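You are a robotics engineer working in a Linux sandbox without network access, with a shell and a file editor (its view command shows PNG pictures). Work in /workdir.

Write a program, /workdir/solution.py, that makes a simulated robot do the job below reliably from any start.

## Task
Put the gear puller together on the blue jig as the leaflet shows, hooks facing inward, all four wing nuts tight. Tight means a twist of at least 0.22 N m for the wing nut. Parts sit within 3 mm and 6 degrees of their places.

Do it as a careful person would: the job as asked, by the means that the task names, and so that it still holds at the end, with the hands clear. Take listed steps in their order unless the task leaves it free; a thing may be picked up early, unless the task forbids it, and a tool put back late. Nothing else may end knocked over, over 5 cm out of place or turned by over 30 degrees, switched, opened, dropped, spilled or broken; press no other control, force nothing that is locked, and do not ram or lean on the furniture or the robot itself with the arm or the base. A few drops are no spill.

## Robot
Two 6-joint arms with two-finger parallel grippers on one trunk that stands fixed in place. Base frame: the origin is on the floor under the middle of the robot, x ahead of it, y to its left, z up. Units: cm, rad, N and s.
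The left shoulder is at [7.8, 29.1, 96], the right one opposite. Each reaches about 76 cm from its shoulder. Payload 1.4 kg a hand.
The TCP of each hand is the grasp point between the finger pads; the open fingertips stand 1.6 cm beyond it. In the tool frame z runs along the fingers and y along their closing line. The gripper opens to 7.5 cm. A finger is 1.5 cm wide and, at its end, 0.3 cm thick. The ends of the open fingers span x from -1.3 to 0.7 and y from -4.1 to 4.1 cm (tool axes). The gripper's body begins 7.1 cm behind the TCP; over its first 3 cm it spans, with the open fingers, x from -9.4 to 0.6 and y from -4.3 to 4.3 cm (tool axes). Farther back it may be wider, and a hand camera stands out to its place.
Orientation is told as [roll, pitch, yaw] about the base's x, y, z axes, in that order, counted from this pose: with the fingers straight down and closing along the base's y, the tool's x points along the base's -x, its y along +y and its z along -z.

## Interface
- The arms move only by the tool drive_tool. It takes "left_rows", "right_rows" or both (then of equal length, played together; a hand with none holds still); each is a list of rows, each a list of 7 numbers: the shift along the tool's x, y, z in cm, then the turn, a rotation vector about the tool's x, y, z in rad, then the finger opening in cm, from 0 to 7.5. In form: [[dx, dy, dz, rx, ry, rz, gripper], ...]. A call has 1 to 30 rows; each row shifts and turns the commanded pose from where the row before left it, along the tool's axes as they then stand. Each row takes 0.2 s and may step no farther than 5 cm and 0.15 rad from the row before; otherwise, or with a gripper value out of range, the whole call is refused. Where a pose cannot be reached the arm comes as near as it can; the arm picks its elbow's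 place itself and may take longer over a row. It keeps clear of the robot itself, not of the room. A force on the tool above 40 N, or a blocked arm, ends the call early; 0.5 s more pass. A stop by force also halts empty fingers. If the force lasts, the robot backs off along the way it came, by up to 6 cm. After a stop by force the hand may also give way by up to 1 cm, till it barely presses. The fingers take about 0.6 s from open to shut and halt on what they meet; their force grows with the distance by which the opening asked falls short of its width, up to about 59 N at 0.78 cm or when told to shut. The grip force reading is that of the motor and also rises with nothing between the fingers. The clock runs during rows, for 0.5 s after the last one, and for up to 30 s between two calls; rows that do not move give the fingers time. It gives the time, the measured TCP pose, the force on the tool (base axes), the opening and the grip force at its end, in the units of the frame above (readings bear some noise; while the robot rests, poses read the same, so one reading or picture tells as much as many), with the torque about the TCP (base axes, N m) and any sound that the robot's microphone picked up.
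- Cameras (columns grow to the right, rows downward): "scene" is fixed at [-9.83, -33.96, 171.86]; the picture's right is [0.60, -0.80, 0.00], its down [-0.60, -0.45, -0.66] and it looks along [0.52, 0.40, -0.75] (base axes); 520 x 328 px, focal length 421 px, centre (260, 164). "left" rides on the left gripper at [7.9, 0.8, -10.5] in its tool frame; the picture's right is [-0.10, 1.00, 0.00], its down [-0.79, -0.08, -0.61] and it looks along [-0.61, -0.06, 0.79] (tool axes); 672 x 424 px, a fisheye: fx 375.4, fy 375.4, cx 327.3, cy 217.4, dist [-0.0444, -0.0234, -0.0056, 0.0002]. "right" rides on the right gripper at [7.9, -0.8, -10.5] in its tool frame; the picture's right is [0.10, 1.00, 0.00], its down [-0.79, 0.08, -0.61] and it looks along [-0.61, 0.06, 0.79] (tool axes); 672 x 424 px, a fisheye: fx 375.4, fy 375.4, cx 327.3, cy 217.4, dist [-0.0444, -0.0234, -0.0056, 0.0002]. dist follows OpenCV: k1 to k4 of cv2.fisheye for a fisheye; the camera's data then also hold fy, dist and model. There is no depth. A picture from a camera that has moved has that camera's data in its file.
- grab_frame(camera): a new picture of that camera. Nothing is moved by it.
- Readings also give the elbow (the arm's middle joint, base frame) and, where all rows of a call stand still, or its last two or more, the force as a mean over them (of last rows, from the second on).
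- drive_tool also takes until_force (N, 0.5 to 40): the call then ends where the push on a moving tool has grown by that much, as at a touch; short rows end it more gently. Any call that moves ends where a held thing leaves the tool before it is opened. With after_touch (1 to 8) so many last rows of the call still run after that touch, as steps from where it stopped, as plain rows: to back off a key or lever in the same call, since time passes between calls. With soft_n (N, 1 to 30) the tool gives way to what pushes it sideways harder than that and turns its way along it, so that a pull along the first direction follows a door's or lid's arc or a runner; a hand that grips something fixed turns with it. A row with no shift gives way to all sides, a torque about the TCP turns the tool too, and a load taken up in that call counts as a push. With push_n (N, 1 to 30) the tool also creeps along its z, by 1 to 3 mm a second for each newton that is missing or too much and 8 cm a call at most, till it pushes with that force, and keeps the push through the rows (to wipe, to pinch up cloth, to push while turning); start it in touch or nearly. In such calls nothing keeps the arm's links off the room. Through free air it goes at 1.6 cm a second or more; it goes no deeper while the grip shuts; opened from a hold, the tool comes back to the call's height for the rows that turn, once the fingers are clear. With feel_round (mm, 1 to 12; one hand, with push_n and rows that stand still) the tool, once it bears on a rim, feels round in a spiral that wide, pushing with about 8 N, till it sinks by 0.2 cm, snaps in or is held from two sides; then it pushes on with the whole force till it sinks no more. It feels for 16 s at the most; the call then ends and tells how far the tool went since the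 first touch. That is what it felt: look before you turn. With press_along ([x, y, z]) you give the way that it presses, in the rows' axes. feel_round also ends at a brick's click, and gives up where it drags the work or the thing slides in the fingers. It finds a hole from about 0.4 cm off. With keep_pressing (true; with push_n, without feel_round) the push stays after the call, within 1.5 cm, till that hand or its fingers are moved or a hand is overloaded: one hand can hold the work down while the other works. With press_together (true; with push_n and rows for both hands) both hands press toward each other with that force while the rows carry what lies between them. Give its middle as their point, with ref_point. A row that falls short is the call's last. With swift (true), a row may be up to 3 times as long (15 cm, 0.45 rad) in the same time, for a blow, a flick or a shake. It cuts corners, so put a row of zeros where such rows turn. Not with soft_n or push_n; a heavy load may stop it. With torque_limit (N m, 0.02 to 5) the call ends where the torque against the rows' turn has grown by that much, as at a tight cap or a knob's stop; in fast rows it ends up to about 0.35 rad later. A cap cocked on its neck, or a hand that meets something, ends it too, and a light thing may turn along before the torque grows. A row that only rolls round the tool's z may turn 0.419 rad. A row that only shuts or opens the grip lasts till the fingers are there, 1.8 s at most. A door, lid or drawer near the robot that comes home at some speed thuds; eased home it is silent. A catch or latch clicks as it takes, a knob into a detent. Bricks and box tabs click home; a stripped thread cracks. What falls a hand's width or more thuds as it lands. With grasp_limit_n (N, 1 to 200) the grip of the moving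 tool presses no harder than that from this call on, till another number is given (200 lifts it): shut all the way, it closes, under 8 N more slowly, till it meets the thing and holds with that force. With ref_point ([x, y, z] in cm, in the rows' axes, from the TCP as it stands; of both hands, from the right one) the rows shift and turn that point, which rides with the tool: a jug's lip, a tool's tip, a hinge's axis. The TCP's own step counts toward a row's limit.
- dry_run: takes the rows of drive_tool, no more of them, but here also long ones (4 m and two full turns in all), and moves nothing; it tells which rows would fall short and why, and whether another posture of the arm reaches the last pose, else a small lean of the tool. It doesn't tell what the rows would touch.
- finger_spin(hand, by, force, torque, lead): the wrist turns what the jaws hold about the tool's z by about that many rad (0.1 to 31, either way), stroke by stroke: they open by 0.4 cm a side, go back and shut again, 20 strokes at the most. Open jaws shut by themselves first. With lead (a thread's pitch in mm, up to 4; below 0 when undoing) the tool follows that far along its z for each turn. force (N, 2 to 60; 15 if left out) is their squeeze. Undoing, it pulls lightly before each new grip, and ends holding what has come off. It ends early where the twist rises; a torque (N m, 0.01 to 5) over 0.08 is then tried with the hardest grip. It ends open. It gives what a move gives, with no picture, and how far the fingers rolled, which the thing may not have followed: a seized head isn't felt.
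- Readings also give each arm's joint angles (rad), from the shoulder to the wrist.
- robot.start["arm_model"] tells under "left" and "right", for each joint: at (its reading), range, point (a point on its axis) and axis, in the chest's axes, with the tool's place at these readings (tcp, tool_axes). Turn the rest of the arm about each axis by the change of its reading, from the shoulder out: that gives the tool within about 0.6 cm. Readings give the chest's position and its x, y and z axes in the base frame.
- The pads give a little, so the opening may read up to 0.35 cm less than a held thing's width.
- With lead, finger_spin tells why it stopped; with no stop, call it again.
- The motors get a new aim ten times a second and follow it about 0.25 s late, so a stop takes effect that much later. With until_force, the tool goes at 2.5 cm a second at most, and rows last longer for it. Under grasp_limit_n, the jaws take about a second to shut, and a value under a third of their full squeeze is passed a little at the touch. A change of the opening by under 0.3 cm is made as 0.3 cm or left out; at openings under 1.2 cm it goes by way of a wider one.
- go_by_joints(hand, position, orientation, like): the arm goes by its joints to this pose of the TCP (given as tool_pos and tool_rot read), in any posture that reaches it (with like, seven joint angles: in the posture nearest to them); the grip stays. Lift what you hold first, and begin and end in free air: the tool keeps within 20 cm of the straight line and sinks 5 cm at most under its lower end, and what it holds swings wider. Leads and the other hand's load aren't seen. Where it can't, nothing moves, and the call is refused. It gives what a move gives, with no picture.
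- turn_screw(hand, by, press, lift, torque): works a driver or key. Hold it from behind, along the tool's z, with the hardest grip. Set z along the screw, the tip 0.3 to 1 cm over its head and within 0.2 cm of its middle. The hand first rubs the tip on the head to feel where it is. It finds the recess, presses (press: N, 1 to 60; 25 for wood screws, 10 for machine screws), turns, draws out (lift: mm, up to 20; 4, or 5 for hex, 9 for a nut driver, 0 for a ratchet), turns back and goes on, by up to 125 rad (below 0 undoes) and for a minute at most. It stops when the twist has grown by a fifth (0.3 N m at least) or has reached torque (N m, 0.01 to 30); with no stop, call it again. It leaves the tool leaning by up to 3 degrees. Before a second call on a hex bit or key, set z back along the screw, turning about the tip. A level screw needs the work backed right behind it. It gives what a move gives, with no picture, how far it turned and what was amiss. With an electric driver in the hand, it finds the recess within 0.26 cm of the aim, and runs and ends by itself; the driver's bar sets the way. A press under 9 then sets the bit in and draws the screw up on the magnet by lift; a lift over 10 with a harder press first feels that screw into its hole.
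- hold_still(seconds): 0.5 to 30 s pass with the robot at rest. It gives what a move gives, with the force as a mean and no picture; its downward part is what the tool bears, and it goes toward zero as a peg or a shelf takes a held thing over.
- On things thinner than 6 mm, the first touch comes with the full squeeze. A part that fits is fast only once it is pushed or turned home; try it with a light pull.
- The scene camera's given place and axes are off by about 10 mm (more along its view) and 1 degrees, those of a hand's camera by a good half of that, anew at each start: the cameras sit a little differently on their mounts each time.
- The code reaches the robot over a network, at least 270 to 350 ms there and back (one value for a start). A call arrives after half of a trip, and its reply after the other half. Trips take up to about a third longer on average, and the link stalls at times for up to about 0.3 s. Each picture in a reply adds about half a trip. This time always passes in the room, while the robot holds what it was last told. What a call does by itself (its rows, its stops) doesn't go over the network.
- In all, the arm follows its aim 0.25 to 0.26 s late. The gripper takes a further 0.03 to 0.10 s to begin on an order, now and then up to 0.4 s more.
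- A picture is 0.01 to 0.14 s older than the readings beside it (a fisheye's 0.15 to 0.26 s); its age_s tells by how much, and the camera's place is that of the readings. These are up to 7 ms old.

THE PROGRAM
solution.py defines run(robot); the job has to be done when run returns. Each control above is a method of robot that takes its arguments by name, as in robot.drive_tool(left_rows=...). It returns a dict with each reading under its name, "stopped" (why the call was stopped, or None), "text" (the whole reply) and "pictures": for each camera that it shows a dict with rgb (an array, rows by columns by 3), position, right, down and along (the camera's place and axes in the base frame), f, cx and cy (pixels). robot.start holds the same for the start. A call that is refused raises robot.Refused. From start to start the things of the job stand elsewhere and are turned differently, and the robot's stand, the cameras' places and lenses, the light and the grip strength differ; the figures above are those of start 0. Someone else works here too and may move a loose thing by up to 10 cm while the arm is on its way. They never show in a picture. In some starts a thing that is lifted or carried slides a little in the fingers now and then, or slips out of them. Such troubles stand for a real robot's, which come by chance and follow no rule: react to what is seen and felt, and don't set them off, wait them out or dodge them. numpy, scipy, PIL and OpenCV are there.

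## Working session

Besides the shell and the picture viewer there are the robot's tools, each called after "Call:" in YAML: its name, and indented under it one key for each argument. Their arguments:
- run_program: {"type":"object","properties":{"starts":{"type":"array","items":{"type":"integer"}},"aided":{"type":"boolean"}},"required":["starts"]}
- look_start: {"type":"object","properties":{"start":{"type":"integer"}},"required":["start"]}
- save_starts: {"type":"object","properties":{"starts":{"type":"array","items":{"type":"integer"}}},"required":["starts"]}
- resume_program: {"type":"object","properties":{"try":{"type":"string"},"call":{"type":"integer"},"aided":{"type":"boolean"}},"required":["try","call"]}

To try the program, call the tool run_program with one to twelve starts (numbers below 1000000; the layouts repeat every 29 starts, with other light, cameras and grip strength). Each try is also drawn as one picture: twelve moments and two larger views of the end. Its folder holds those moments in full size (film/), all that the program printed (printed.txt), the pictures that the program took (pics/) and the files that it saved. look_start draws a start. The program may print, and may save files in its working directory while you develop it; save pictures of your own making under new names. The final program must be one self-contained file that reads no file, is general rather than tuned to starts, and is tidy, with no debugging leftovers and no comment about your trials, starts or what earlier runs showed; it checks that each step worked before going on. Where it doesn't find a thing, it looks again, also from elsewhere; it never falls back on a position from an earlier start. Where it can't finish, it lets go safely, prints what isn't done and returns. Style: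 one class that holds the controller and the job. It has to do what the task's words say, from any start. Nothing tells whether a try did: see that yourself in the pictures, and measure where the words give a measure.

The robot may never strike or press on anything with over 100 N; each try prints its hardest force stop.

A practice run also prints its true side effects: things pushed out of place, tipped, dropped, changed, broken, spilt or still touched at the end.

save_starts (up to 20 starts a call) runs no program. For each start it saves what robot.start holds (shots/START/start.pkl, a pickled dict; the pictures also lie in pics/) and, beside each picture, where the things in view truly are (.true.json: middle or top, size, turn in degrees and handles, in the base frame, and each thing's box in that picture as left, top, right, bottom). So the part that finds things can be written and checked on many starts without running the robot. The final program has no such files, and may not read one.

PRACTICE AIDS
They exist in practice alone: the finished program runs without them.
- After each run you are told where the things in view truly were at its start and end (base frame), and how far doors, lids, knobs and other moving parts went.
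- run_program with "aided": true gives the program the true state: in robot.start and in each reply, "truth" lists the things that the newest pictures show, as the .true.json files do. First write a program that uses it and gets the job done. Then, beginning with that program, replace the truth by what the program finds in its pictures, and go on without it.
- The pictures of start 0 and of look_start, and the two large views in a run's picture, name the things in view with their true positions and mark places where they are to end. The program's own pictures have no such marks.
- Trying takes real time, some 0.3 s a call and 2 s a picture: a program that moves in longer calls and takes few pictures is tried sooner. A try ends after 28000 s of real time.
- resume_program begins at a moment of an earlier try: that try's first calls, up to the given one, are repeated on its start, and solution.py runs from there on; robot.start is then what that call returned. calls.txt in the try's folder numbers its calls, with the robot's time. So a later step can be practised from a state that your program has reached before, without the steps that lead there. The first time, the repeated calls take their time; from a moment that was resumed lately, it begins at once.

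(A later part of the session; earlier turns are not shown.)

```bash
cd /workdir; awk '/######## seat 11/{p=1} p' runs/034_start61/log.txt | grep -vE 'review| jig |slot|identify' | cut -c1-190 | head -200
```

```text
######## seat 11 washer t 734.3 cpu 49 real 11.9
417 === move washer washer left True 3.67 [43.4, -16.4, 75.5] 35.01 2.20 734.30
422 refit washer 0.76 [  1.4  -7.9   0.2 | -0.2  -0.0   0.4]
426 reach [ -0.2   1.3  -0.9 |  0.4  -0.4  -0.4]
427 shut 2.20 2.09 54.60
429 held washer 0.62 [ -0.3   0.3  -0.5 | -1.5  -0.8  -0.2] 2.09
433 held washer 0.80 [  0.1  -0.7   2.0 | -0.2  -0.5  -0.3] 2.09
435 aimed [  0.7   1.1  14.1 | -0.8   0.1  -0.1]
436 tap [  0.9  -0.1   9.2 | -1.3   0.5   0.1]
437 shaken [  0.3  -1.6   9.3 | -1.2   0.2  -0.9]
439 aslant [ -2.7   0.7   9.5 |-11.1  -2.5  -0.2]
440 dragged [ -2.1  -0.9   9.1 |-11.1  -1.7   0.6]
441 levelled [  0.1  -1.4   8.4 | -1.0   0.1  -0.1]
444 held washer 0.81 [ -0.0   0.2   0.1 |  0.1  -0.4  -0.3] 2.09
445 aimed [ -1.2   0.4  14.4 |  0.0   0.5  -0.2]
446 tap [  0.2  -0.3   9.9 | -0.3   0.5  -0.2]
447 shaken [  0.3  -0.7   9.8 | -0.2   0.3  -0.6]
449 aslant [ -3.6  -2.4   9.2 |  3.7 -10.3  -0.2]
450 dragged [ -1.6   0.2   8.5 |  4.3  -9.9  -0.6]
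451 levelled [ -2.8  -1.6   8.8 | -0.3   0.1   0.1]
454 held washer 0.81 [  0.0   0.0   0.0 | -0.5  -0.4  -0.2] 2.09
457 aimed [ -0.9  -1.2  14.8 |  0.1  -0.0   0.1]
458 tap [ -0.9   0.0   8.1 |  0.6   0.1  -0.2]
459 shaken [ -1.1   0.6   8.2 |  0.7   0.0  -0.8]
461 aslant [ -2.6   0.0   8.2 |  3.6 -10.5   0.1]
462 dragged [ -1.6   1.7   7.6 |  4.1  -9.9  -0.4]
463 levelled [ -1.8  -0.4   7.3 | -0.3   0.0   0.0]
464 seat washer 0.53 [  0.0   0.0   7.3 | -0.3   0.1   0.0] else (0.8, array([-0.01, -0.01,  0.96, -0.01,  0.  ,  0.  ]))
467 seat washer 0.42 [  0.0   0.0  -0.1 | -0.0  -0.0   0.0] else (0.42, array([-0.02,  0.02,  0.86, -0.15, -0.4 ,  0.02]))
467 !! trouble a washer is not on its seat
475 seat washer 0.41 [ -0.1  -0.1  -0.1 | -0.1  -0.0   0.0] else (0.37, array([ 0.01, -0.07,  0.56,  0.01,  0.  ,  0.  ]))
475 seat washer 0.41 [ -0.1  -0.1  -0.1 | -0.1  -0.0   0.0] else (0.37, array([ 0.01, -0.07,  0.56,  0.01,  0.  ,  0.  ]))
503 === move washer washer right True 4.39 [43.4, -28.1, 75.5] 40.14 2.20 927.60
508 refit washer 0.84 [  0.4   2.8   0.2 |  0.1  -0.0  -0.4]
513 reach [ -0.2   0.2   0.5 |  0.1  -0.4  -0.8]
514 shut 2.20 2.09 53.80
516 held washer 0.74 [ -0.7   0.1   0.1 |  1.7   2.2  -1.6] 2.09
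520 held washer 0.71 [ -0.4  -0.0  -0.1 |  0.0   1.1  -0.7] 2.09
523 aimed [  0.1  -0.0  16.8 |  0.6   0.3   0.5]
524 tap [ -0.0   0.8  12.5 |  0.6   0.4   0.1]
525 shaken [  2.1   0.6  12.4 |  0.5   0.1   0.3]
528 aslant [  1.0  -2.4  11.1 |  8.9   6.7   0.1]
529 dragged [ -0.5  -0.5  10.2 |  9.0   7.0  -0.6]
530 levelled [  0.7   0.5   9.8 |  0.7  -0.0   0.3]
533 held washer 0.74 [ -0.1  -0.0   0.1 |  0.4   0.2  -0.1] 2.09
536 aimed [  2.7   0.6  20.8 |  1.4  -0.8   0.3]
537 tap [ -0.5   0.3  10.5 |  1.0   0.0   0.1]
538 shaken [ -1.0   1.2  10.5 |  0.7  -0.1   0.6]
542 aslant [ -3.8  -1.2  10.1 |  7.0  -8.8   0.2]
543 dragged [ -2.6   0.7  10.0 |  6.8  -8.6   0.2]
544 levelled [ -0.1   1.8  10.2 |  0.6  -0.7  -0.4]
547 held washer 0.71 [  0.2   0.2   0.1 |  1.7  -1.3   0.7] 2.09
550 aimed [ -0.6   0.3  15.9 | -0.2  -0.4  -0.1]
551 tap [ -1.1  -1.2  10.8 | -1.0  -0.5  -0.0]
552 shaken [  0.6  -2.8  10.9 | -1.0  -0.6   0.2]
556 aslant [ -7.4  -7.2   5.5 |  6.2  -8.3  -0.3]
557 dragged [ -6.9  -7.5   5.0 |  5.9  -7.8  -0.3]
558 levelled [ -7.5  -7.7   2.7 |  0.3  -0.1   0.3]
561 held washer 0.75 [ -0.1  -0.1  -0.1 | -1.0   0.7  -0.3] 2.09
562 aimed [  0.1  -1.2  13.7 |  0.1   1.0   0.2]
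563 tap [ -1.2  -2.5   7.8 | -0.2   1.2  -0.1]
564 seat washer 0.50 [ -0.0   0.0   7.5 | -0.1   0.1   0.0] else (0.78, array([ 0.06, -0.07,  0.96,  0.03, -0.01, -0.  ]))
567 seat washer 0.34 [ -0.1  -0.2  -0.5 |  0.2   0.1  -0.0] else (0.36, array([ 0.01, -0.05,  0.91, -0.8 ,  0.03, -0.01]))
567 !! trouble a washer is not on its seat
577 seat washer 0.37 [  0.0   0.1  -0.1 | -0.1  -0.1  -0.0] else (0.35, array([ 0.07, -0.06,  1.02,  0.61,  0.61,  0.  ]))
577 seat washer 0.37 [  0.0   0.1  -0.1 | -0.1  -0.1  -0.0] else (0.35, array([ 0.07, -0.06,  1.02,  0.61,  0.61,  0.  ]))
583 === move washer washer right True 4.13 [45.2, -12.3, 75.3] 14.92 2.20 1090.10
588 refit washer 0.38 [ -1.2  -2.0  -0.6 |  0.4  -0.6  -0.7]
588 !! trouble a washer is not where it was
596 === move washer washer right True 4.95 [60.0, -22.7, 75.8] 21.55 2.20 1118.50
599 refit washer 0.35 [  7.0 -17.0   1.8 |  0.2   0.4  -0.4]
599 !! trouble a washer is not where it was
613 === move washer washer left True 2.72 [52.1, 23.2, 75.4] 2.22 2.20 1153.90
618 refit washer 0.27 [ 12.2   6.3  -0.4 | -0.1  -0.3   0.4]
618 !! trouble a washer is not where it was
634 === move washer washer left True 3.74 [48.1, 28.7, 75.7] -24.64 2.20 1203.50
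639 refit washer 0.30 [ -7.9  -3.2   9.1 | -1.5   0.0  -1.2]
639 !! trouble a washer is not where it was
659 === move washer washer left True 5.06 [43.4, -22.3, 75.5] 45.02 2.20 1260.80
662 refit washer 0.64 [  3.5 -12.6   0.0 | -0.2  -0.1  -0.2]
662 === move washer washer right True 6.12 [52.8, -12.0, 75.1] 24.84 2.20 1278.40
667 refit washer 0.36 [  5.7  -0.4   1.1 |  0.5  -0.6  -1.6]
667 !! trouble a washer is not where it was
675 === move washer washer left True 3.72 [53.7, 23.6, 74.9] 38.70 2.20 1313.60
680 refit washer 0.30 [-13.9   4.1  -1.9 | -0.1   0.1   0.3]
680 !! trouble a washer is not where it was
694 === move washer washer left True 6.16 [43.7, -23.5, 75.5] 45.34 2.20 1361.40
697 refit washer 0.69 [  1.9   3.2   0.3 | -0.3  -0.2  -0.3]
699 reach [  0.1  -0.9  -0.2 |  0.3  -0.3  -0.2]
700 shut 2.20 2.05 54.10
702 held washer 0.66 [  0.3  -1.0   4.5 | -2.6   2.5   2.0] 2.05
706 held washer 0.80 [ -0.1   0.2  -0.6 |  2.5   4.4   1.9] 2.05
708 aimed [ -1.0   0.3  16.2 |  0.8  -0.1   0.1]
709 tap [ -0.9  -0.6  10.8 |  0.8  -0.1  -0.1]
710 shaken [ -0.5  -1.3  10.7 |  1.0  -0.6  -0.8]
713 aslant [  0.7  -1.6  10.8 | 10.7   5.8  -0.1]
714 dragged [  1.0  -0.9   9.5 | 10.2   5.3  -0.7]
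715 levelled [  3.8  -4.3  10.3 | -1.2  -0.3  -1.0]
718 held washer 0.79 [  0.0   0.2  -0.2 |  0.2   0.3   0.2] 2.05
720 aimed [  1.4   1.1  16.5 |  0.1  -0.3   0.2]
721 tap [  0.2   1.0   9.4 | -0.1   0.3   0.1]
722 shaken [ -0.2   0.3   9.5 |  0.1  -0.1  -0.7]
725 aslant [ -0.5  -2.5   9.5 | 10.6   5.6  -0.3]
726 dragged [  0.2  -1.4   7.9 | 10.2   5.2  -0.9]
727 levelled [  3.5  -4.7   9.0 | -1.3  -0.4  -1.1]
730 held washer 0.79 [  0.0   0.2  -0.0 |  0.1  -0.2  -0.1] 2.05
731 aimed [  0.6  -0.3  16.2 | -0.7  -0.8   0.2]
732 tap [ -0.3   2.3   9.4 | -0.5  -0.2   0.1]
733 shaken [ -1.3   0.6   9.1 | -0.2  -0.5  -0.7]
735 aslant [ -3.9  -1.5   8.5 |  5.3  -9.3  -0.2]
736 dragged [ -1.6  -0.3   8.0 |  5.7  -9.0  -0.8]
737 levelled [ -0.2  -1.9   8.4 | -0.2  -0.3  -0.5]
740 held washer 0.78 [  0.0   0.1   0.0 |  0.0  -0.2  -0.1] 2.05
742 aimed [ -1.2  -0.1  16.8 | -0.2  -0.2  -0.1]
743 tap [ -1.2   0.4   9.5 |  0.1  -0.2  -0.2]
744 shaken [ -1.4  -1.5   9.4 |  0.2  -0.5  -0.8]
747 aslant [  0.7  -0.7   9.8 | 10.6   6.2   0.0]
748 dragged [  0.6  -0.1   8.3 | 10.1   6.1  -0.5]
749 levelled [  3.9  -2.8   9.1 | -1.1  -0.0  -0.9]
752 held washer 0.77 [ -0.0   0.1   0.1 | -0.4  -0.1   0.0] 2.05
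755 aimed [ -0.2  -0.2  18.1 | -0.3  -0.4   0.1]
756 tap [  0.3   0.2   9.5 | -0.4  -0.4  -0.1]
757 shaken [  0.4  -0.6   9.6 | -0.2  -0.7  -0.6]
760 aslant [  1.1   0.6   9.2 | 10.6   6.0   0.2]
761 dragged [  0.5   0.1   7.4 | 10.1   5.9  -0.5]
762 levelled [  3.3  -3.2   7.7 | -1.3  -0.3  -1.1]
763 seat washer 0.52 [  0.0   0.0   7.6 | -0.3   0.0   0.0] else (0.79, array([-0.  , -0.  ,  0.93,  0.04,  0.02, -0.  ]))
766 held washer 0.76 [ -0.0   0.2   0.1 | -0.2  -0.3  -0.1] 2.05
769 aimed [ -1.3   0.5  14.3 | -0.3  -0.1  -0.0]
770 tap [  0.3   2.6   9.4 | -0.1  -0.2   0.2]
771 shaken [  0.3   2.4   9.5 |  0.2  -0.6  -0.5]
775 aslant [ -3.7  -1.6   9.3 |  5.0  -9.5  -0.3]
776 dragged [ -2.3  -0.6   8.4 |  5.3  -8.9  -1.0]
777 levelled [ -1.5  -1.6   9.0 | -0.1  -0.4  -0.4]
780 held washer 0.76 [ -0.0   0.1   0.0 | -0.3  -0.0   0.0] 2.05
781 aimed [ -0.7   0.5  14.8 |  0.1   0.3   0.1]
782 tap [ -1.5   0.5  10.3 | -0.2   0.7  -0.2]
783 shaken [ -1.4   0.2  10.3 | -0.0   0.4  -0.6]
787 aslant [  0.9  -2.4   9.9 | 10.4   5.7  -0.2]
788 dragged [  1.0  -1.3   8.3 | 10.1   5.4  -0.7]
789 levelled [  4.1  -5.5   8.1 | -1.0  -0.6  -1.2]
790 !! trouble a washer would not go into its place
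796 refit washer 0.61 [ 19.8 -272.8  -2.4 |  0.0  -0.0   0.1]
796 === move washer washer right True 6.40 [45.7, -50.5, 75.5] 45.67 2.20 1566.20
801 refit washer 0.19 [ 33.2 -13.6  -0.5 | -0.0   0.0  -0.1]
801 !! trouble a washer is not where it was
821 === move washer washer left True 5.07 [50.7, 8.2, 75.0] 20.00 2.20 1620.80
826 refit washer 0.77 [ -1.0   3.7  -0.1 |  0.0  -0.0  -0.0]
832 reach [  0.1  -0.3  -1.7 | -0.1   0.2   0.2]
833 shut 2.20 2.05 54.50
835 held washer 0.66 [ -0.2  -1.4   0.8 | -1.9   0.2  -0.3] 2.07
839 held washer 0.73 [ -0.2  -0.3  -0.1 |  1.1  -0.7  -0.1] 2.07
842 aimed [ -1.1   0.7  12.1 |  1.0   1.8   0.3]
843 tap [  0.1  -0.4   9.9 |  0.8   1.5   0.0]
844 shaken [ -0.1   0.8   2.1 |  1.4   1.8  -0.6]
845 seat washer 0.41 [  0.1   0.2   5.3 |  0.1   0.5  -0.0] else (0.67, array([0.01, 0.02, 0.24, 0.02, 0.07, 0.  ]))
848 seat washer 0.47 [  0.3  -0.1   0.7 | -0.1   0.4   0.0] else (0.62, array([-0.01,  0.01,  0.27,  0.07, -0.03,  0.  ]))
848 !! trouble a washer is not on its seat
856 seat washer 0.54 [  0.2  -0.1   0.6 |  0.0   0.3   0.0] else (0.65, array([0.01, 0.03, 0.25, 0.04, 0.04, 0.  ]))
STATE s12 856
######## seat 12 washer t 1688.1 cpu 210 real 31.0
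856 === move washer washer right True 4.81 [43.4, -33.9, 75.5] 39.94 2.20 1688.10
861 refit washer 0.78 [  1.9  -5.7   0.1 | -0.2   0.0  -0.3]
863 reach [  0.9  -1.1   0.5 |  0.3  -0.1  -0.4]
864 shut 2.20 2.07 53.80
866 held washer 0.83 [  0.8   0.1   0.5 | -0.5   1.2   0.6] 2.07
870 held washer 0.74 [  0.3  -0.1  -0.1 | -1.8   1.1   0.6] 2.07
873 aimed [ -0.5  -1.1  15.5 |  1.1  -1.6  -0.1]
874 tap [  0.9   0.8  10.6 |  1.3  -1.7   0.1]
875 shaken [ -0.3   1.4  10.6 |  1.1  -2.0   0.6]
879 aslant [ -8.7  -7.3   4.9 |  6.7  -6.2   0.3]
880 dragged [-10.2  -5.5   4.5 |  6.0  -5.6   0.5]
881 levelled [ -9.0  -5.9   5.0 | -0.0  -0.3  -0.5]
884 held washer 0.75 [  0.1  -0.1   0.0 | -0.9   0.0  -0.0] 2.07
887 aimed [ -2.2  -0.2  15.3 |  0.7  -0.3   0.3]
888 tap [ -0.6  -2.5  10.3 |  0.2  -0.5  -0.0]
889 shaken [ -2.1  -0.9  10.0 | -0.0  -0.7   0.6]
893 aslant [ -3.6  -1.0   9.2 | 10.0  -7.8   0.1]
894 dragged [ -0.3   0.4   4.5 |  9.9  -7.7  -0.0]
895 levelled [  2.0   4.2   4.8 |  0.4  -0.5   0.5]
896 seat washer 0.69 [ -0.0   0.0   7.3 | -0.1  -0.2   0.0] else (0.62, array([-0.01, -0.  ,  0.54,  0.  ,  0.02, -0.  ]))
899 seat washer 0.34 [ -0.2  -0.0  -0.3 |  0.1  -0.1   0.0] else (0.76, array([-0.  ,  0.07,  0.34, -0.03,  0.  , -0.  ]))
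899 !! trouble a washer is not on its seat
908 seat washer 0.76 [  0.4   0.3  -0.0 | -0.2  -0.1  -0.0] else (0.78, array([ 0.04,  0.05,  0.07, -0.04,  0.03, -0.  ]))
STATE s13 908
######## seat 13 washer t 1791.4 cpu 215 real 33.0
908 !! trouble no way was found to bring a washer to its place
960 !! trouble no way was found to bring a washer to its place
1012 !! trouble no way was found to bring a washer to its place
END 2003.1 cpu 282.685004257 real 36.6
```

```bash
cd /workdir; cat dev/pic.py; CY=212 python3 dev/pic.py 034_start66:661,707,738,851,854,886 034_start61:464,564,763,845,848,896 130 3 2>&1 | tail -3
```

```text
"""pic.py RUN call[,call..] [w] [scale] [overlay] : crops round the fingertips"""
exec(open('/workdir/dev/lib.py').read())
import os
w=int(sys.argv[2]) if len(sys.argv)>2 else 160; sc=int(sys.argv[3]) if len(sys.argv)>3 else 3; ov=len(sys.argv)>4
ims=[];tags=[];D={}
for spec in sys.argv[1].split(','):
    if ':' in spec: run,spec=spec.split(':')
    if run not in D: D[run]=loadrun(run)
    e=min(D[run]['pics'],key=lambda e:abs(e['n']-int(spec))); v=viewof(e)
    v.raw=(255*(v.raw/255)**0.7).astype(np.uint8)
    A=make_arm(e['h'],pickle.load(open('/workdir/shots/0/start.pkl','rb'))); A.error=e['error']; T=tool_at(A,e['q'])
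    th=[(KINDS[k].shape,p if g is None else T@g) for k,p,g,s in e['parts']]
    im=draw(v,(th if sys.argv[4]=='all' else [(KINDS[t.kind].shape,e['jig']@t.pose) for t in seats() if t.kind in sys.argv[4].split(',')]) if ov else [],th if ov and sys.argv[4]=='all' else [],sc)
    x=int(np.clip(int(os.environ.get("CX",335))-w/2,0,672-w)); h=min(424,w*4//5); y=int(np.clip(int(os.environ.get('CY',215))-h/2,0,424-h))
    ims.append(cv2.rotate(im[y*sc:(y+h)*sc,x*sc:(x+w)*sc],cv2.ROTATE_180)); tags.append(f"{run} #{e['n']} {e.get('tag','')}")
mont(ims,'/workdir/tmp/a.png',max(1,1400//(w*sc)),1,tags)
    w=int(sys.argv[2]) if len(sys.argv)>2 else 160; sc=int(sys.argv[3]) if len(sys.argv)>3 else 3; ov=len(sys.argv)>4
      ~~~^^^^^^^^^^^^^
ValueError: invalid literal for int() with base 10: '034_start61:464,564,763,845,848,896'
```

```bash
cd /workdir; CY=212 python3 dev/pic.py 034_start66:661,707,738,851,854,886,034_start61:464,564,763,845,848,896 115 3 2>&1 | tail -3
```

```text
(no output)
```

View /workdir/tmp/a.png

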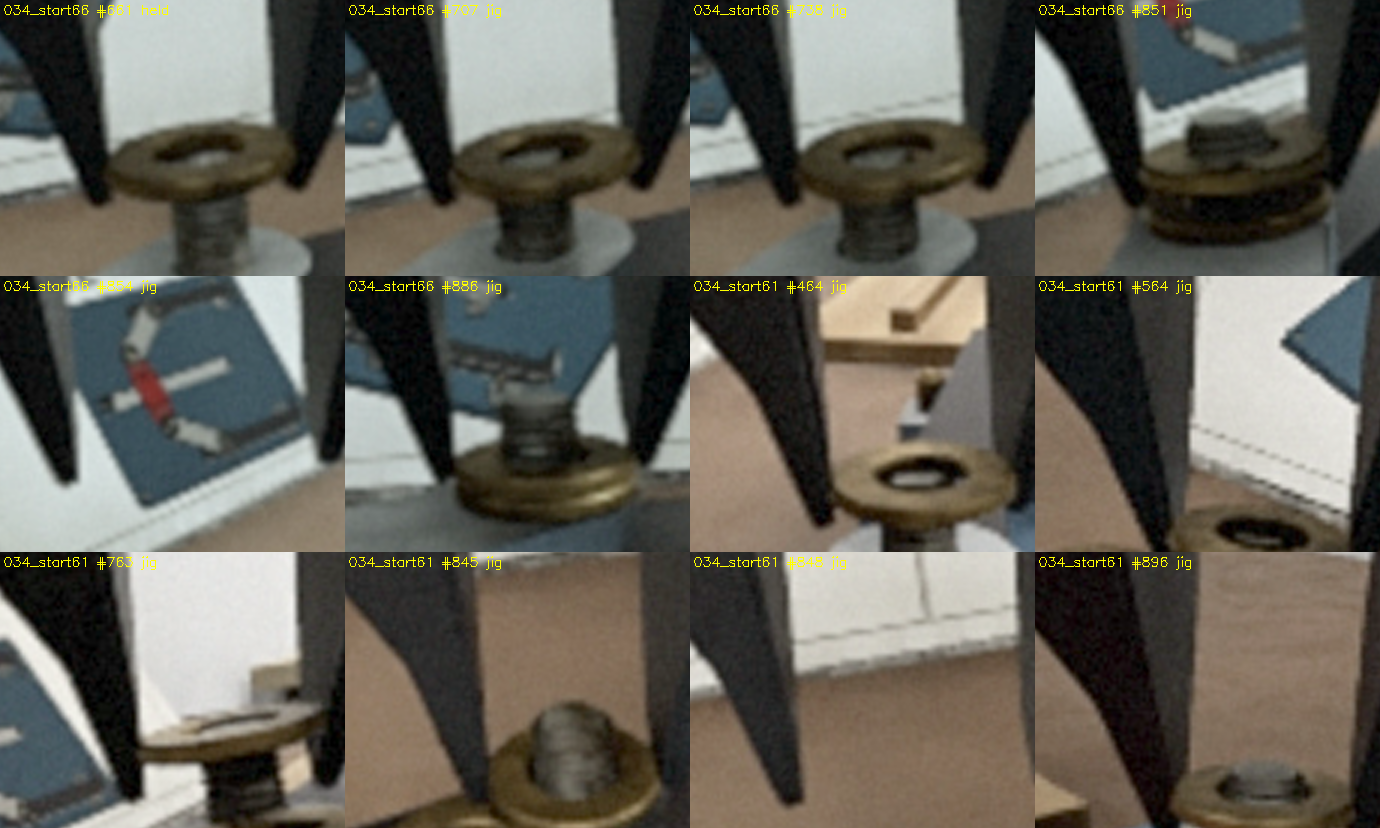

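```bash
cd /workdir; cat > tmp/s1.py <<'E'
import glob,re,sys
rows=[]
for f in sorted(glob.glob('/workdir/runs/03[24]_*/log.txt')):
    cur=None
    for l in open(f):
        w=l.split()
        if '=== move' in l:
            cur=dict(run=f.split('/')[-2],n=w[0],kind=w[4],arm=w[5],seat=w[6]=='True',cost=float(w[7]),tilt=float(w[-3]),aims=0,tr='',taps=[],held=''); rows.append(cur)
        elif cur and len(w)>1:
            if w[1]=='aimed': cur['aims']+=1
            if w[1]=='tap': cur['taps'].append(float(l.split('[')[1].split()[2]))
            if w[1]=='held' and not cur['held']: cur['held']=l[l.index('['):l.index(']')+1]
            if 'trouble' in l and not cur['tr']: cur['tr']=l.split('trouble')[1].strip()
for k in sys.argv[1:]:
    for r in sorted((r for r in rows if r['kind']==k and r['aims']),key=lambda r:r['tilt']): print(r['run'],r['n'],k,r['arm'],'tilt %.0f'%r['tilt'],'aims',r['aims'],r['held'],r['taps'][:7],r['tr'])
E
python3 tmp/s1.py washer
```

```text
032_start51 578 washer right tilt -5 aims 1 [  0.7   1.2  -0.1 |  1.1  -0.3   0.9] [5.7] 
032_start51 596 washer right tilt -5 aims 1 [  0.8   1.6   0.0 |  0.7  -0.6   0.5] [4.8] 
034_start71 548 washer right tilt -5 aims 1 [ -0.8   0.1  -0.1 | -0.1   1.1   0.2] [8.4] 
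032_start42 507 washer right tilt -5 aims 1 [ -0.3   0.8  -0.0 | -0.8   0.3  -0.5] [2.8] 
032_start42 527 washer right tilt -5 aims 1 [  0.4   0.5  -0.7 |  0.3  -0.0   0.2] [6.6] 
034_start71 568 washer right tilt -5 aims 1 [  0.7   0.7  -0.8 | -0.7  -0.8   1.2] [8.9] 
032_start51 616 washer right tilt 0 aims 1 [ -0.9   0.1   0.3 | -1.2   0.7   0.6] [5.5] 
034_start77 500 washer left tilt 5 aims 1 [ -0.4  -0.3   0.2 |  1.3  -0.4  -0.5] [10.1] a washer is not on its seat
034_start77 475 washer left tilt 5 aims 1 [ -0.3  -0.5   0.1 |  0.8  -0.4   0.0] [5.6] 
034_start77 535 washer left tilt 5 aims 1 [ -0.4  -0.7   0.3 | -0.6  -0.2  -0.4] [9.8] 
034_start77 563 washer left tilt 5 aims 1 [ -0.4  -0.4   0.3 |  0.3   0.7   0.1] [10.9] 
032_start33 858 washer left tilt 5 aims 1 [ -0.2   1.2  -0.8 |  0.5   0.1  -0.3] [8.9] 
032_start48 527 washer left tilt 5 aims 2 [ -0.2  -0.5   0.1 | -0.6  -0.2  -0.4] [3.8, 7.3] 
032_start51 637 washer right tilt 5 aims 1 [  0.9   0.8  -0.1 |  1.7  -0.1   1.2] [8.6] 
032_start48 551 washer left tilt 5 aims 1 [ -0.4   0.0  -0.2 |  1.5   0.1  -0.4] [9.0] 
034_start76 459 washer left tilt 5 aims 1 [  0.5   0.7  -1.1 | -0.5   0.3   0.5] [8.4] 
032_start48 574 washer left tilt 5 aims 1 [ -0.3  -0.7   0.3 | -0.0   0.2   0.1] [8.7] 
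032_start48 598 washer left tilt 5 aims 1 [ -0.4  -0.4   0.3 |  0.7   0.4  -0.4] [10.2] 
032_start39 609 washer right tilt 5 aims 1 [ -0.1  -1.0   0.0 |  1.6  -0.4  -0.1] [9.9] 
034_start68 531 washer right tilt 5 aims 1 [  0.5   0.0  -0.0 | -0.2  -0.2   0.5] [5.6] 
034_start83 595 washer right tilt 5 aims 1 [  0.5   0.3  -0.3 | -0.7  -0.2   0.4] [7.3] 
034_start73 416 washer right tilt 5 aims 1 [  0.3   0.3  -0.2 |  0.3   0.1  -0.0] [10.3] a washer is not on its seat
034_start73 455 washer right tilt 5 aims 1 [  0.2  -0.6   0.5 |  0.4   0.1  -0.1] [10.4] 
034_start73 482 washer right tilt 5 aims 1 [  0.4  -0.3   0.3 | -0.5  -0.8   0.3] [9.9] 
034_start67 585 washer right tilt 5 aims 2 [ -0.1  -0.1  -0.4 |  2.7   0.1   0.1] [9.8, 7.2] 
034_start73 391 washer right tilt 5 aims 1 [  0.3  -1.3   0.7 | -0.6  -0.6  -0.3] [8.0] a washer is not on its seat
032_start33 826 washer left tilt 10 aims 1 [ -0.2  -0.1  -0.1 |  1.0  -0.8  -0.4] [10.9] 
034_start76 437 washer left tilt 10 aims 1 [  0.6  -1.0  -0.3 | -0.1  -0.7   0.1] [9.4] 
032_start53 610 washer right tilt 10 aims 1 [ -0.1  -0.9   0.2 |  0.6   0.3   0.2] [4.5] 
032_start39 589 washer right tilt 10 aims 1 [ -0.2  -0.3  -0.4 |  1.2   0.6   0.4] [5.1] 
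034_start68 504 washer right tilt 10 aims 1 [  0.5  -0.2   0.1 | -0.1  -1.2  -0.2] [10.6] 
034_start82 625 washer right tilt 10 aims 1 [  0.6  -0.5  -0.2 | -0.2  -0.6   0.5] [8.3] 
034_start67 560 washer right tilt 15 aims 1 [  0.1   0.4  -0.3 |  1.3  -0.3   0.1] [10.0] 
034_start76 492 washer left tilt 15 aims 1 [  0.3  -1.1   0.8 | -0.4   0.1   0.3] [7.5] 
032_start33 879 washer left tilt 15 aims 1 [ -0.3  -0.9   0.3 | -0.3   0.1  -0.0] [9.1] 
034_start83 571 washer right tilt 15 aims 1 [  0.5  -0.8   1.0 | -0.2  -1.1  -0.7] [5.4] 
032_start29 458 washer left tilt 15 aims 1 [ -0.1  -0.4   0.4 | -1.5  -0.8  -0.5] [10.3] 
032_start32 561 washer right tilt 15 aims 1 [  0.1  -0.2  -0.7 | -1.6   0.9  -0.8] [5.9] 
034_start85 401 washer left tilt 20 aims 2 [ -0.6  -0.1   0.7 |  0.4   0.2   0.1] [10.2, 9.9] 
034_start61 821 washer left tilt 20 aims 1 [ -0.2  -1.4   0.8 | -1.9   0.2  -0.3] [9.9] a washer is not on its seat
032_start42 467 washer right tilt 20 aims 1 [  0.4   0.4  -0.4 | -0.5   0.0   0.3] [4.7] 
034_start71 497 washer right tilt 20 aims 1 [  0.6   0.4  -0.2 | -1.0  -0.5   0.1] [9.9] 
032_start42 488 washer right tilt 20 aims 1 [ -0.3   0.6   0.2 | -0.6   0.8  -0.5] [3.1] 
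032_start29 484 washer left tilt 20 aims 1 [ -0.1  -0.4   0.8 | -1.0  -0.9  -0.7] [10.2] 
032_start29 535 washer right tilt 25 aims 1 [ -0.0   0.5   0.3 |  0.8  -0.1   0.1] [4.1] 
034_start76 514 washer left tilt 25 aims 1 [  0.3  -0.1   0.3 | -1.3  -1.0  -0.8] [10.7] 
032_start33 900 washer left tilt 25 aims 1 [ -0.3  -0.1   0.3 | -0.8  -0.4  -0.0] [11.5] 
034_start68 484 washer right tilt 25 aims 1 [  0.4   0.0   0.3 | -0.8  -0.8  -0.7] [6.1] 
032_start53 587 washer right tilt 25 aims 1 [ -0.1  -0.4  -0.2 | -0.1  -0.6  -0.2] [11.2] 
034_start66 980 washer left tilt 25 aims 1 [ -0.4  -0.4  -0.1 | -0.8   0.7   0.7] [9.3] no way was found to bring a washer to its place
034_start82 602 washer right tilt 25 aims 1 [ -0.6  -0.1   0.0 | -0.6   1.2  -0.9] [5.8] 
034_start71 526 washer right tilt 25 aims 1 [ -0.7   0.6   0.3 |  1.7   1.2  -0.5] [9.7] 
032_start39 569 washer right tilt 25 aims 1 [ -0.0   0.6   0.6 | -0.0   1.1  -0.9] [4.7] 
034_start68 460 washer right tilt 30 aims 1 [  0.5  -0.4   1.0 | -0.8  -1.8  -1.5] [5.0] 
034_start85 443 washer left tilt 30 aims 1 [ -0.5  -0.1   1.2 | -0.6  -1.3  -0.4] [11.2] 
032_start32 484 washer left tilt 30 aims 1 [ -0.3  -0.9   1.4 | -0.4   2.7   2.0] [10.5] 
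032_start32 540 washer right tilt 30 aims 1 [ -0.1  -0.6   0.4 |  0.3   1.1   0.7] [5.4] 
032_start53 497 washer left tilt 30 aims 3 [ -0.4  -0.3   0.7 | -1.2   1.7   1.6] [10.9, 11.4, 11.3] 
034_start83 525 washer right tilt 30 aims 1 [  0.6  -0.1   0.8 | -0.4  -0.7  -0.8] [10.0] 
034_start82 489 washer left tilt 30 aims 3 [ -1.0   0.0   0.9 | -1.0   0.1   0.7] [10.4, 11.0, 11.6] 
034_start83 547 washer right tilt 30 aims 1 [  0.5  -0.3   0.9 | -0.3  -0.7  -1.1] [9.8] 
034_start85 525 washer right tilt 30 aims 1 [  0.2   0.8   0.6 |  1.0  -1.0   0.8] [10.6] 
032_start39 550 washer right tilt 30 aims 1 [  0.0  -0.5  -0.0 | -0.1   0.5   0.4] [5.5] 
034_start67 534 washer right tilt 30 aims 1 [ -0.1   0.1  -0.2 |  0.6  -0.2  -0.2] [10.2] 
034_start67 513 washer right tilt 30 aims 1 [ -0.1  -0.1   0.2 |  1.3   0.1   0.1] [4.9] 
032_start29 509 washer left tilt 30 aims 1 [ -0.0  -0.5   0.8 | -0.8  -0.3  -0.0] [10.7] 
032_start53 557 washer right tilt 35 aims 1 [ -0.1  -0.3  -0.1 | -0.2  -1.2  -1.0] [11.0] 
034_start61 417 washer left tilt 35 aims 3 [ -0.3   0.3  -0.5 | -1.5  -0.8  -0.2] [9.2, 9.9, 8.1] a washer is not on its seat
034_start66 640 washer left tilt 35 aims 7 [ -0.4  -0.5   1.7 | -1.4   2.1   1.8] [10.0, 9.0, 9.1, 8.4, 8.7, 9.3, 7.9] a washer would not go into its place
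034_start61 856 washer right tilt 40 aims 2 [  0.8   0.1   0.5 | -0.5   1.2   0.6] [10.6, 10.3] a washer is not on its seat
034_start82 545 washer right tilt 40 aims 3 [  0.5  -0.0   0.6 | -0.4   0.7   0.3] [10.5, 10.2, 8.6] 
034_start85 474 washer left tilt 40 aims 3 [  0.1   0.3   0.6 |  2.6  -2.3  -1.9] [10.6, 10.1, 10.6] 
034_start66 753 washer left tilt 40 aims 7 [ -0.3  -0.3   2.2 | -0.3   1.9   1.4] [10.6, 10.0, 9.6, 9.0, 9.4, 9.6, 9.6] a washer is not on its seat
032_start32 516 washer right tilt 40 aims 1 [  0.0  -0.0  -1.1 |  0.3   0.2  -0.1] [10.8] 
034_start61 503 washer right tilt 40 aims 4 [ -0.7   0.1   0.1 |  1.7   2.2  -1.6] [12.5, 10.5, 10.8, 7.8] a washer is not on its seat
034_start66 862 washer left tilt 40 aims 1 [  0.3  -0.1   1.5 | -0.2  -0.1   0.2] [12.5] 
034_start61 694 washer left tilt 45 aims 7 [  0.3  -1.0   4.5 | -2.6   2.5   2.0] [10.8, 9.4, 9.4, 9.5, 9.5, 9.4, 10.3] a washer would not go into its place
034_start66 892 washer left tilt 46 aims 2 [  0.1  -0.7   4.1 | -0.8   0.6   0.6] [10.9] a washer slipped
```

```bash
cd /workdir; python3 tmp/s1.py bolt link yoke jaw nut | awk '{k=$3; t=$6; a=$8; b=(t<-7?"neg":t<13?"0-10":t<28?"15-25":t<33?"30":t<38?"35":"40+"); n[k" "b]++; s[k" "b]+=a; if($0~/\] [a-z]/) f[k" "b]++} END{for(x in n) printf "%s n=%d aims=%.1f trouble=%d\n",x,n[x],s[x]/n[x],f[x]}' | sort; python3 tmp/s1.py bolt link yoke jaw nut | awk '$8>2 || $0~/\] [a-z]/' | cut -c1-200; for r in 77:500:535 73:391:455; do IFS=: read s a b <<< $r; awk -v a=$a -v b=$b '$1>=a && $1<=b' runs/034_start$s/log.txt | grep -vE 'review|slot|identify' | cut -c1-190; done
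```

```text
bolt 0-10 n=21 aims=1.5 trouble=1
bolt 15-25 n=25 aims=1.2 trouble=0
bolt 30 n=11 aims=1.3 trouble=0
bolt 35 n=5 aims=1.0 trouble=0
bolt 40+ n=14 aims=1.4 trouble=0
bolt neg n=12 aims=1.1 trouble=1
jaw 0-10 n=12 aims=1.1 trouble=1
jaw 15-25 n=18 aims=1.1 trouble=1
jaw 40+ n=7 aims=1.0 trouble=1
jaw neg n=3 aims=1.0 trouble=0
link 0-10 n=20 aims=1.1 trouble=0
link 15-25 n=32 aims=1.1 trouble=0
link 30 n=2 aims=1.5 trouble=0
link 35 n=11 aims=1.3 trouble=0
link 40+ n=14 aims=1.0 trouble=1
link neg n=1 aims=1.0 trouble=0
nut 0-10 n=27 aims=1.0 trouble=3
nut 15-25 n=14 aims=1.4 trouble=6
nut 30 n=9 aims=1.0 trouble=4
nut 35 n=10 aims=1.0 trouble=6
nut 40+ n=5 aims=1.6 trouble=1
nut neg n=1 aims=1.0 trouble=0
yoke 0-10 n=8 aims=1.0 trouble=0
yoke 15-25 n=10 aims=1.1 trouble=1
yoke 35 n=1 aims=1.0 trouble=0
yoke 40+ n=1 aims=1.0 trouble=0
yoke neg n=1 aims=1.0 trouble=0
034_start82 185 bolt right tilt -20 aims 1 [  0.8  -0.8   0.4 |  0.6  -0.3   0.7] [5.0] a bolt is not on its seat
032_start33 229 bolt left tilt -0 aims 10 [  0.2  -0.8   0.2 | -0.5  -0.2  -0.4] [10.4, 10.2, 9.8, 9.9, 9.7, 14.6, 14.1] a bolt would not go into its place
032_start32 98 bolt left tilt 20 aims 3 [ -0.6  -0.4  -0.1 | -0.2   2.5  -0.0] [4.6, 3.3, 0.5] 
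032_start48 187 bolt left tilt 45 aims 5 [ -1.0   2.0   2.6 |  2.5   0.9   0.2] [5.2, 4.7, 4.7, 4.5, 4.8] 
034_start77 259 link left tilt 10 aims 3 [  0.2  -0.3   0.1 | -0.7  -0.3  -0.1] [31.3, 33.3, 30.5, 33.2, 31.0, 31.9, 31.0] 
032_start33 766 link left tilt 25 aims 4 [ -1.0  -0.0  -0.8 | -0.5   0.3  -0.5] [15.0, 13.8, 16.5, 17.2, 14.7, 13.3, 17.1] 
034_start77 417 link left tilt 35 aims 4 [  0.6  -0.2   1.0 | -0.6  -0.1  -0.1] [16.8, 15.4, 15.5, 13.7, 13.2, 14.1, 14.8] 
034_start66 357 link right tilt 45 aims 1 [ -0.4  -0.8   0.1 |  0.2  -0.1   0.6] [17.3, 15.6] a link is not on its seat
032_start54 354 yoke right tilt 20 aims 1 [ -0.1  -0.3   0.1 | -0.7  -0.2   0.2] [19.9] no way was found to bring a jaw to its place
032_start51 443 jaw right tilt 5 aims 2 [ -1.0  -0.1   1.8 | -3.4   3.5   0.1] [23.0, 20.4] a jaw is not on its seat
032_start39 388 jaw right tilt 15 aims 1 [  4.0  -0.6  -5.2 | -1.9  -0.7  -0.9] [13.3] a jaw is not on its seat
034_start77 348 jaw left tilt 20 aims 3 [ -0.5  -0.9  -0.2 | -0.2  -1.5   0.3] [26.1, 26.6, 27.9, 26.3, 25.7, 26.0, 26.7] 
034_start67 381 jaw right tilt 45 aims 1 [ -0.5   0.2   0.3 |  0.1  -0.6   0.6] [10.3] a jaw is not on its seat
032_start39 1163 nut right tilt -0 aims 1 [  1.2  -1.1   2.0 | -0.6   0.5   2.3] [8.1, 8.0] the fingers did not get round a nut
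034_start71 1454 nut left tilt 5 aims 1 [  0.5  -0.2  -0.0 |  0.4   0.4  -0.5] [8.2, 7.3] no way was found to bring a nut to its place
032_start33 925 nut left tilt 10 aims 1 [ -0.5  -0.1  -0.3 |  0.4   0.8   1.0] [7.0, 7.0, 5.8] the fingers did not get round a nut
032_start29 557 nut left tilt 15 aims 1 [ -0.2   0.3  -1.0 | -0.1  -0.7  -0.4] [7.7, 7.7, 7.7, 7.4] the fingers did not get round a nut
034_start67 1056 nut left tilt 20 aims 1 [  1.4   0.5   0.3 |  0.8   0.6  -0.4] [8.2] the fingers did not get round a nut
034_start82 921 nut left tilt 20 aims 1 [ -0.4   0.8  -0.4 |  0.2  -0.2   0.4] [7.2, 7.2] a nut is not on its bolt
032_start32 581 nut left tilt 25 aims 1 [  0.1  -0.1   0.1 | -0.7   2.8   1.6] [8.6, 8.8, 8.8, 8.9] a nut is not on its bolt
032_start42 546 nut right tilt 25 aims 1 [  1.1   0.5   1.1 |  0.3  -0.6  -1.0] [7.3, 7.1, 7.2, 7.3] a nut is not on its bolt
032_start42 922 nut right tilt 25 aims 6 [ -0.8  -0.4   0.5 |  0.1   0.2  -0.4] [23.2, 23.6, 23.6, 24.0, 23.8, 20.4, 20.5] a nut would not take to its thread
032_start39 876 nut right tilt 30 aims 1 [  0.8  -0.1   0.5 | -0.3  -0.6   0.6] [7.4] the fingers did not get round a nut
032_start53 694 nut left tilt 30 aims 1 [ -0.5   0.3  -0.9 |  0.6   0.2  -0.2] [-9.2, -1.5, -10.4, -3.3] the arm was stopped
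034_start68 1152 nut right tilt 30 aims 1 [ -0.6   0.9   0.5 |  1.4   0.0   0.6] [8.0, 8.6] a nut slipped
034_start71 588 nut right tilt 30 aims 1 [ -0.6  -0.8   1.7 | -0.4   0.7   0.6] [8.5, 8.5, 8.4, 8.2] a nut was missed
032_start32 1035 nut right tilt 35 aims 1 [ -0.4   0.4  -0.9 |  1.4   0.3  -0.0] [8.5, 8.3] a nut was missed
032_start39 628 nut right tilt 35 aims 1 [ -0.6   0.1   0.7 |  0.7   0.4  -0.7] [7.3, 7.1, 7.4] the fingers did not get round a nut
032_start53 628 nut left tilt 35 aims 1 [  0.5  -0.1  -0.0 | -0.4  -1.9   0.5] [8.9, 8.7, 8.2, 8.3] a nut sits wrongly in the fingers
032_start53 903 nut left tilt 35 aims 1 [ -1.4  -0.1  -0.7 |  0.2   0.0   0.8] [-6.8, -9.2, -1.5, -4.1] a nut is not on its bolt
034_start82 643 nut left tilt 35 aims 1 [  0.6   0.6   0.2 |  0.5   0.3  -0.1] [8.5, 8.5, 8.4, 8.3] a nut is not on its bolt
034_start83 613 nut right tilt 35 aims 1 [  0.5   0.5   0.2 |  0.8   0.3  -0.7] [8.8, 8.9] the fingers did not get round a nut
032_start53 1115 nut right tilt 40 aims 4 [ -0.9   0.1   0.4 |  0.5   0.7  -0.3] [-2.4, -4.0, -2.2, -17.1, -2.1, -11.8, -4.3] a nut is not on its bolt
500 jig 0.76 [ -0.3  -0.0   0.3]
500 seat washer 0.68 [  0.1  -0.6   0.2 |  0.2   0.0  -0.0] else (0.78, array([-0.06, -0.06,  0.18,  0.05,  0.07,  0.  ]))
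500 === move washer washer left True 1.63 [32.3, 1.1, 75.7] 4.84 2.20 892.60
503 refit washer 0.71 [  0.3  -1.1   0.0 |  0.0   0.0   0.1]
511 reach [  0.6  -0.1   1.8 |  0.0   0.1   0.1]
512 shut 2.20 2.05 57.00
514 held washer 0.65 [ -0.4  -0.3   0.2 |  1.3  -0.4  -0.5] 2.05
518 held washer 0.67 [ -0.0  -0.1  -0.2 | -2.1   0.2   0.1] 2.05
518 jig 0.76 [ -1.0  -0.4   0.7]
521 aimed [ -0.3   0.8  16.5 |  0.5  -1.8   0.3]
522 tap [ -0.1   0.0  10.1 |  0.3  -1.5   0.0]
523 shaken [  0.8   1.0   5.1 |  0.5  -1.5  -0.5]
524 jig 0.75 [ -0.3   0.7   0.8]
524 seat washer 0.67 [  0.1   0.0   5.5 | -0.3   1.5  -0.0] else (0.73, array([ 0.01, -0.02,  0.55, -0.01,  0.05,  0.  ]))
527 jig 0.76 [  0.2   0.7   0.7]
527 seat washer 0.68 [  0.3  -0.2   0.5 | -0.0  -0.2  -0.0] else (0.79, array([-0.02, -0.03,  0.22, -0.01,  0.09,  0.  ]))
527 !! trouble a washer is not on its seat
535 jig 0.78 [ -0.3   0.9   1.2]
535 jig 0.79 [ -1.5   0.8   0.7]
535 jig 0.79 [ -1.1   0.5   0.7]
535 seat washer 0.73 [  0.7  -0.2   0.1 | -0.0  -0.1  -0.0] else (0.75, array([ 0.09, -0.03,  0.07,  0.01,  0.06,  0.  ]))
535 === move washer washer left True 1.62 [32.5, -4.7, 75.6] 4.85 2.20 949.40
391 jig 0.73 [  0.9   1.8  -0.2]
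391 seat link 0.76 [  0.2  -0.1   0.4 |  0.3   1.3   0.5] else (0.76, array([-0.03, -0.01,  0.12,  0.02,  0.03,  0.01]))
391 === move washer washer right True 1.66 [33.6, -43.4, 75.5] 5.07 2.20 706.10
394 refit washer 0.72 [  0.1  -0.7  -0.1 |  0.0  -0.0   0.0]
396 reach [  0.0   0.3  -0.8 |  0.1  -0.1  -0.2]
397 shut 2.20 2.06 51.10
399 held washer 0.70 [  0.3  -1.3   0.7 | -0.6  -0.6  -0.3] 2.06
403 held washer 0.74 [  0.1  -0.1  -0.2 | -0.7  -0.5  -0.2] 2.06
403 jig 0.66 [ -0.5   1.3   1.9]
403 aimed [  0.2   0.8  15.9 |  0.8  -0.3   0.2]
404 tap [  0.9  -0.3   8.0 |  0.5  -0.1   0.0]
405 jig 0.64 [ -0.2   1.1   1.6]
405 seat washer 0.75 [  0.1  -0.3   8.9 |  0.2  -0.1  -0.0] else (0.78, array([ 0.02, -0.04,  0.89,  0.03,  0.01, -0.  ]))
408 jig 0.71 [ -0.6  -0.1   1.2]
408 seat washer 0.57 [  0.4  -0.6   0.1 |  0.1   0.2   0.0] else (0.71, array([ 0.01, -0.14,  0.2 , -0.04,  0.06,  0.  ]))
408 !! trouble a washer is not on its seat
416 jig 0.75 [ -0.5   0.9   1.5]
416 jig 0.76 [ -1.7   1.9   2.0]
416 jig 0.76 [ -0.3   0.3   0.1]
416 seat washer 0.69 [  0.4  -0.2   0.0 |  0.1   0.1  -0.0] else (0.7, array([ 0.05, -0.03,  0.09, -0.05,  0.02,  0.  ]))
416 === move washer washer right True 1.64 [33.7, -49.2, 75.5] 5.06 2.20 748.90
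419 refit washer 0.65 [  0.3  -1.2  -0.0 |  0.0  -0.0   0.1]
427 reach [  0.2  -0.1   1.6 | -0.5   0.4   0.2]
428 shut 2.20 2.06 50.40
430 held washer 0.70 [  0.3   0.3  -0.2 |  0.3   0.1  -0.0] 2.06
434 held washer 0.72 [  0.0  -0.2  -0.2 | -1.7  -0.1  -0.0] 2.06
434 jig 0.68 [ -0.5   0.6   1.0]
437 aimed [ -1.0   0.2  15.0 |  0.4  -1.0  -0.0]
438 tap [ -1.4   0.4  10.3 |  0.2  -0.8   0.0]
439 shaken [ -1.2   0.3  10.4 |  0.2  -0.8   0.7]
441 aslant [ -3.8  -0.6   9.5 |  3.1 -10.2   0.2]
442 dragged [  0.4  -0.6   9.3 |  3.1 -10.0  -0.1]
443 levelled [  0.7   1.3   3.5 | -0.0  -0.2   0.7]
444 jig 0.68 [ -0.9   1.5   1.1]
444 seat washer 0.55 [  0.0   0.0   6.3 | -0.2   0.4   0.0] else (0.75, array([-0.01,  0.02,  0.55, -0.03,  0.08, -0.  ]))
447 jig 0.70 [  0.1   1.4   0.3]
447 seat washer 0.76 [  0.3  -0.0   0.4 | -0.1  -0.2   0.0] else (0.83, array([-0.1 , -0.07,  0.35, -0.04,  0.07, -0.  ]))
447 !! trouble a washer is not on its seat
455 jig 0.74 [ -0.3   1.0   1.2]
455 jig 0.73 [ -0.1   2.0   0.7]
455 jig 0.78 [  0.4   1.5   0.0]
455 seat washer 0.79 [  0.2   0.1   0.3 | -0.0  -0.1  -0.0] else (0.77, array([-0.  , -0.01,  0.13, -0.04, -0.02,  0.  ]))
455 === move washer washer right True 1.63 [33.8, -55.0, 75.5] 5.06 2.20 815.20
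```

```bash
cd /workdir; CY=212 python3 dev/pic.py 034_start66:927,929,932,936,034_start61:471,474,572,904 530 1 2>&1 | tail -3; python3 - <<'E'
import cv2
a=cv2.imread('/workdir/tmp/a.png'); print(a.shape)
E
```

```text
(1696, 1060, 3)
```

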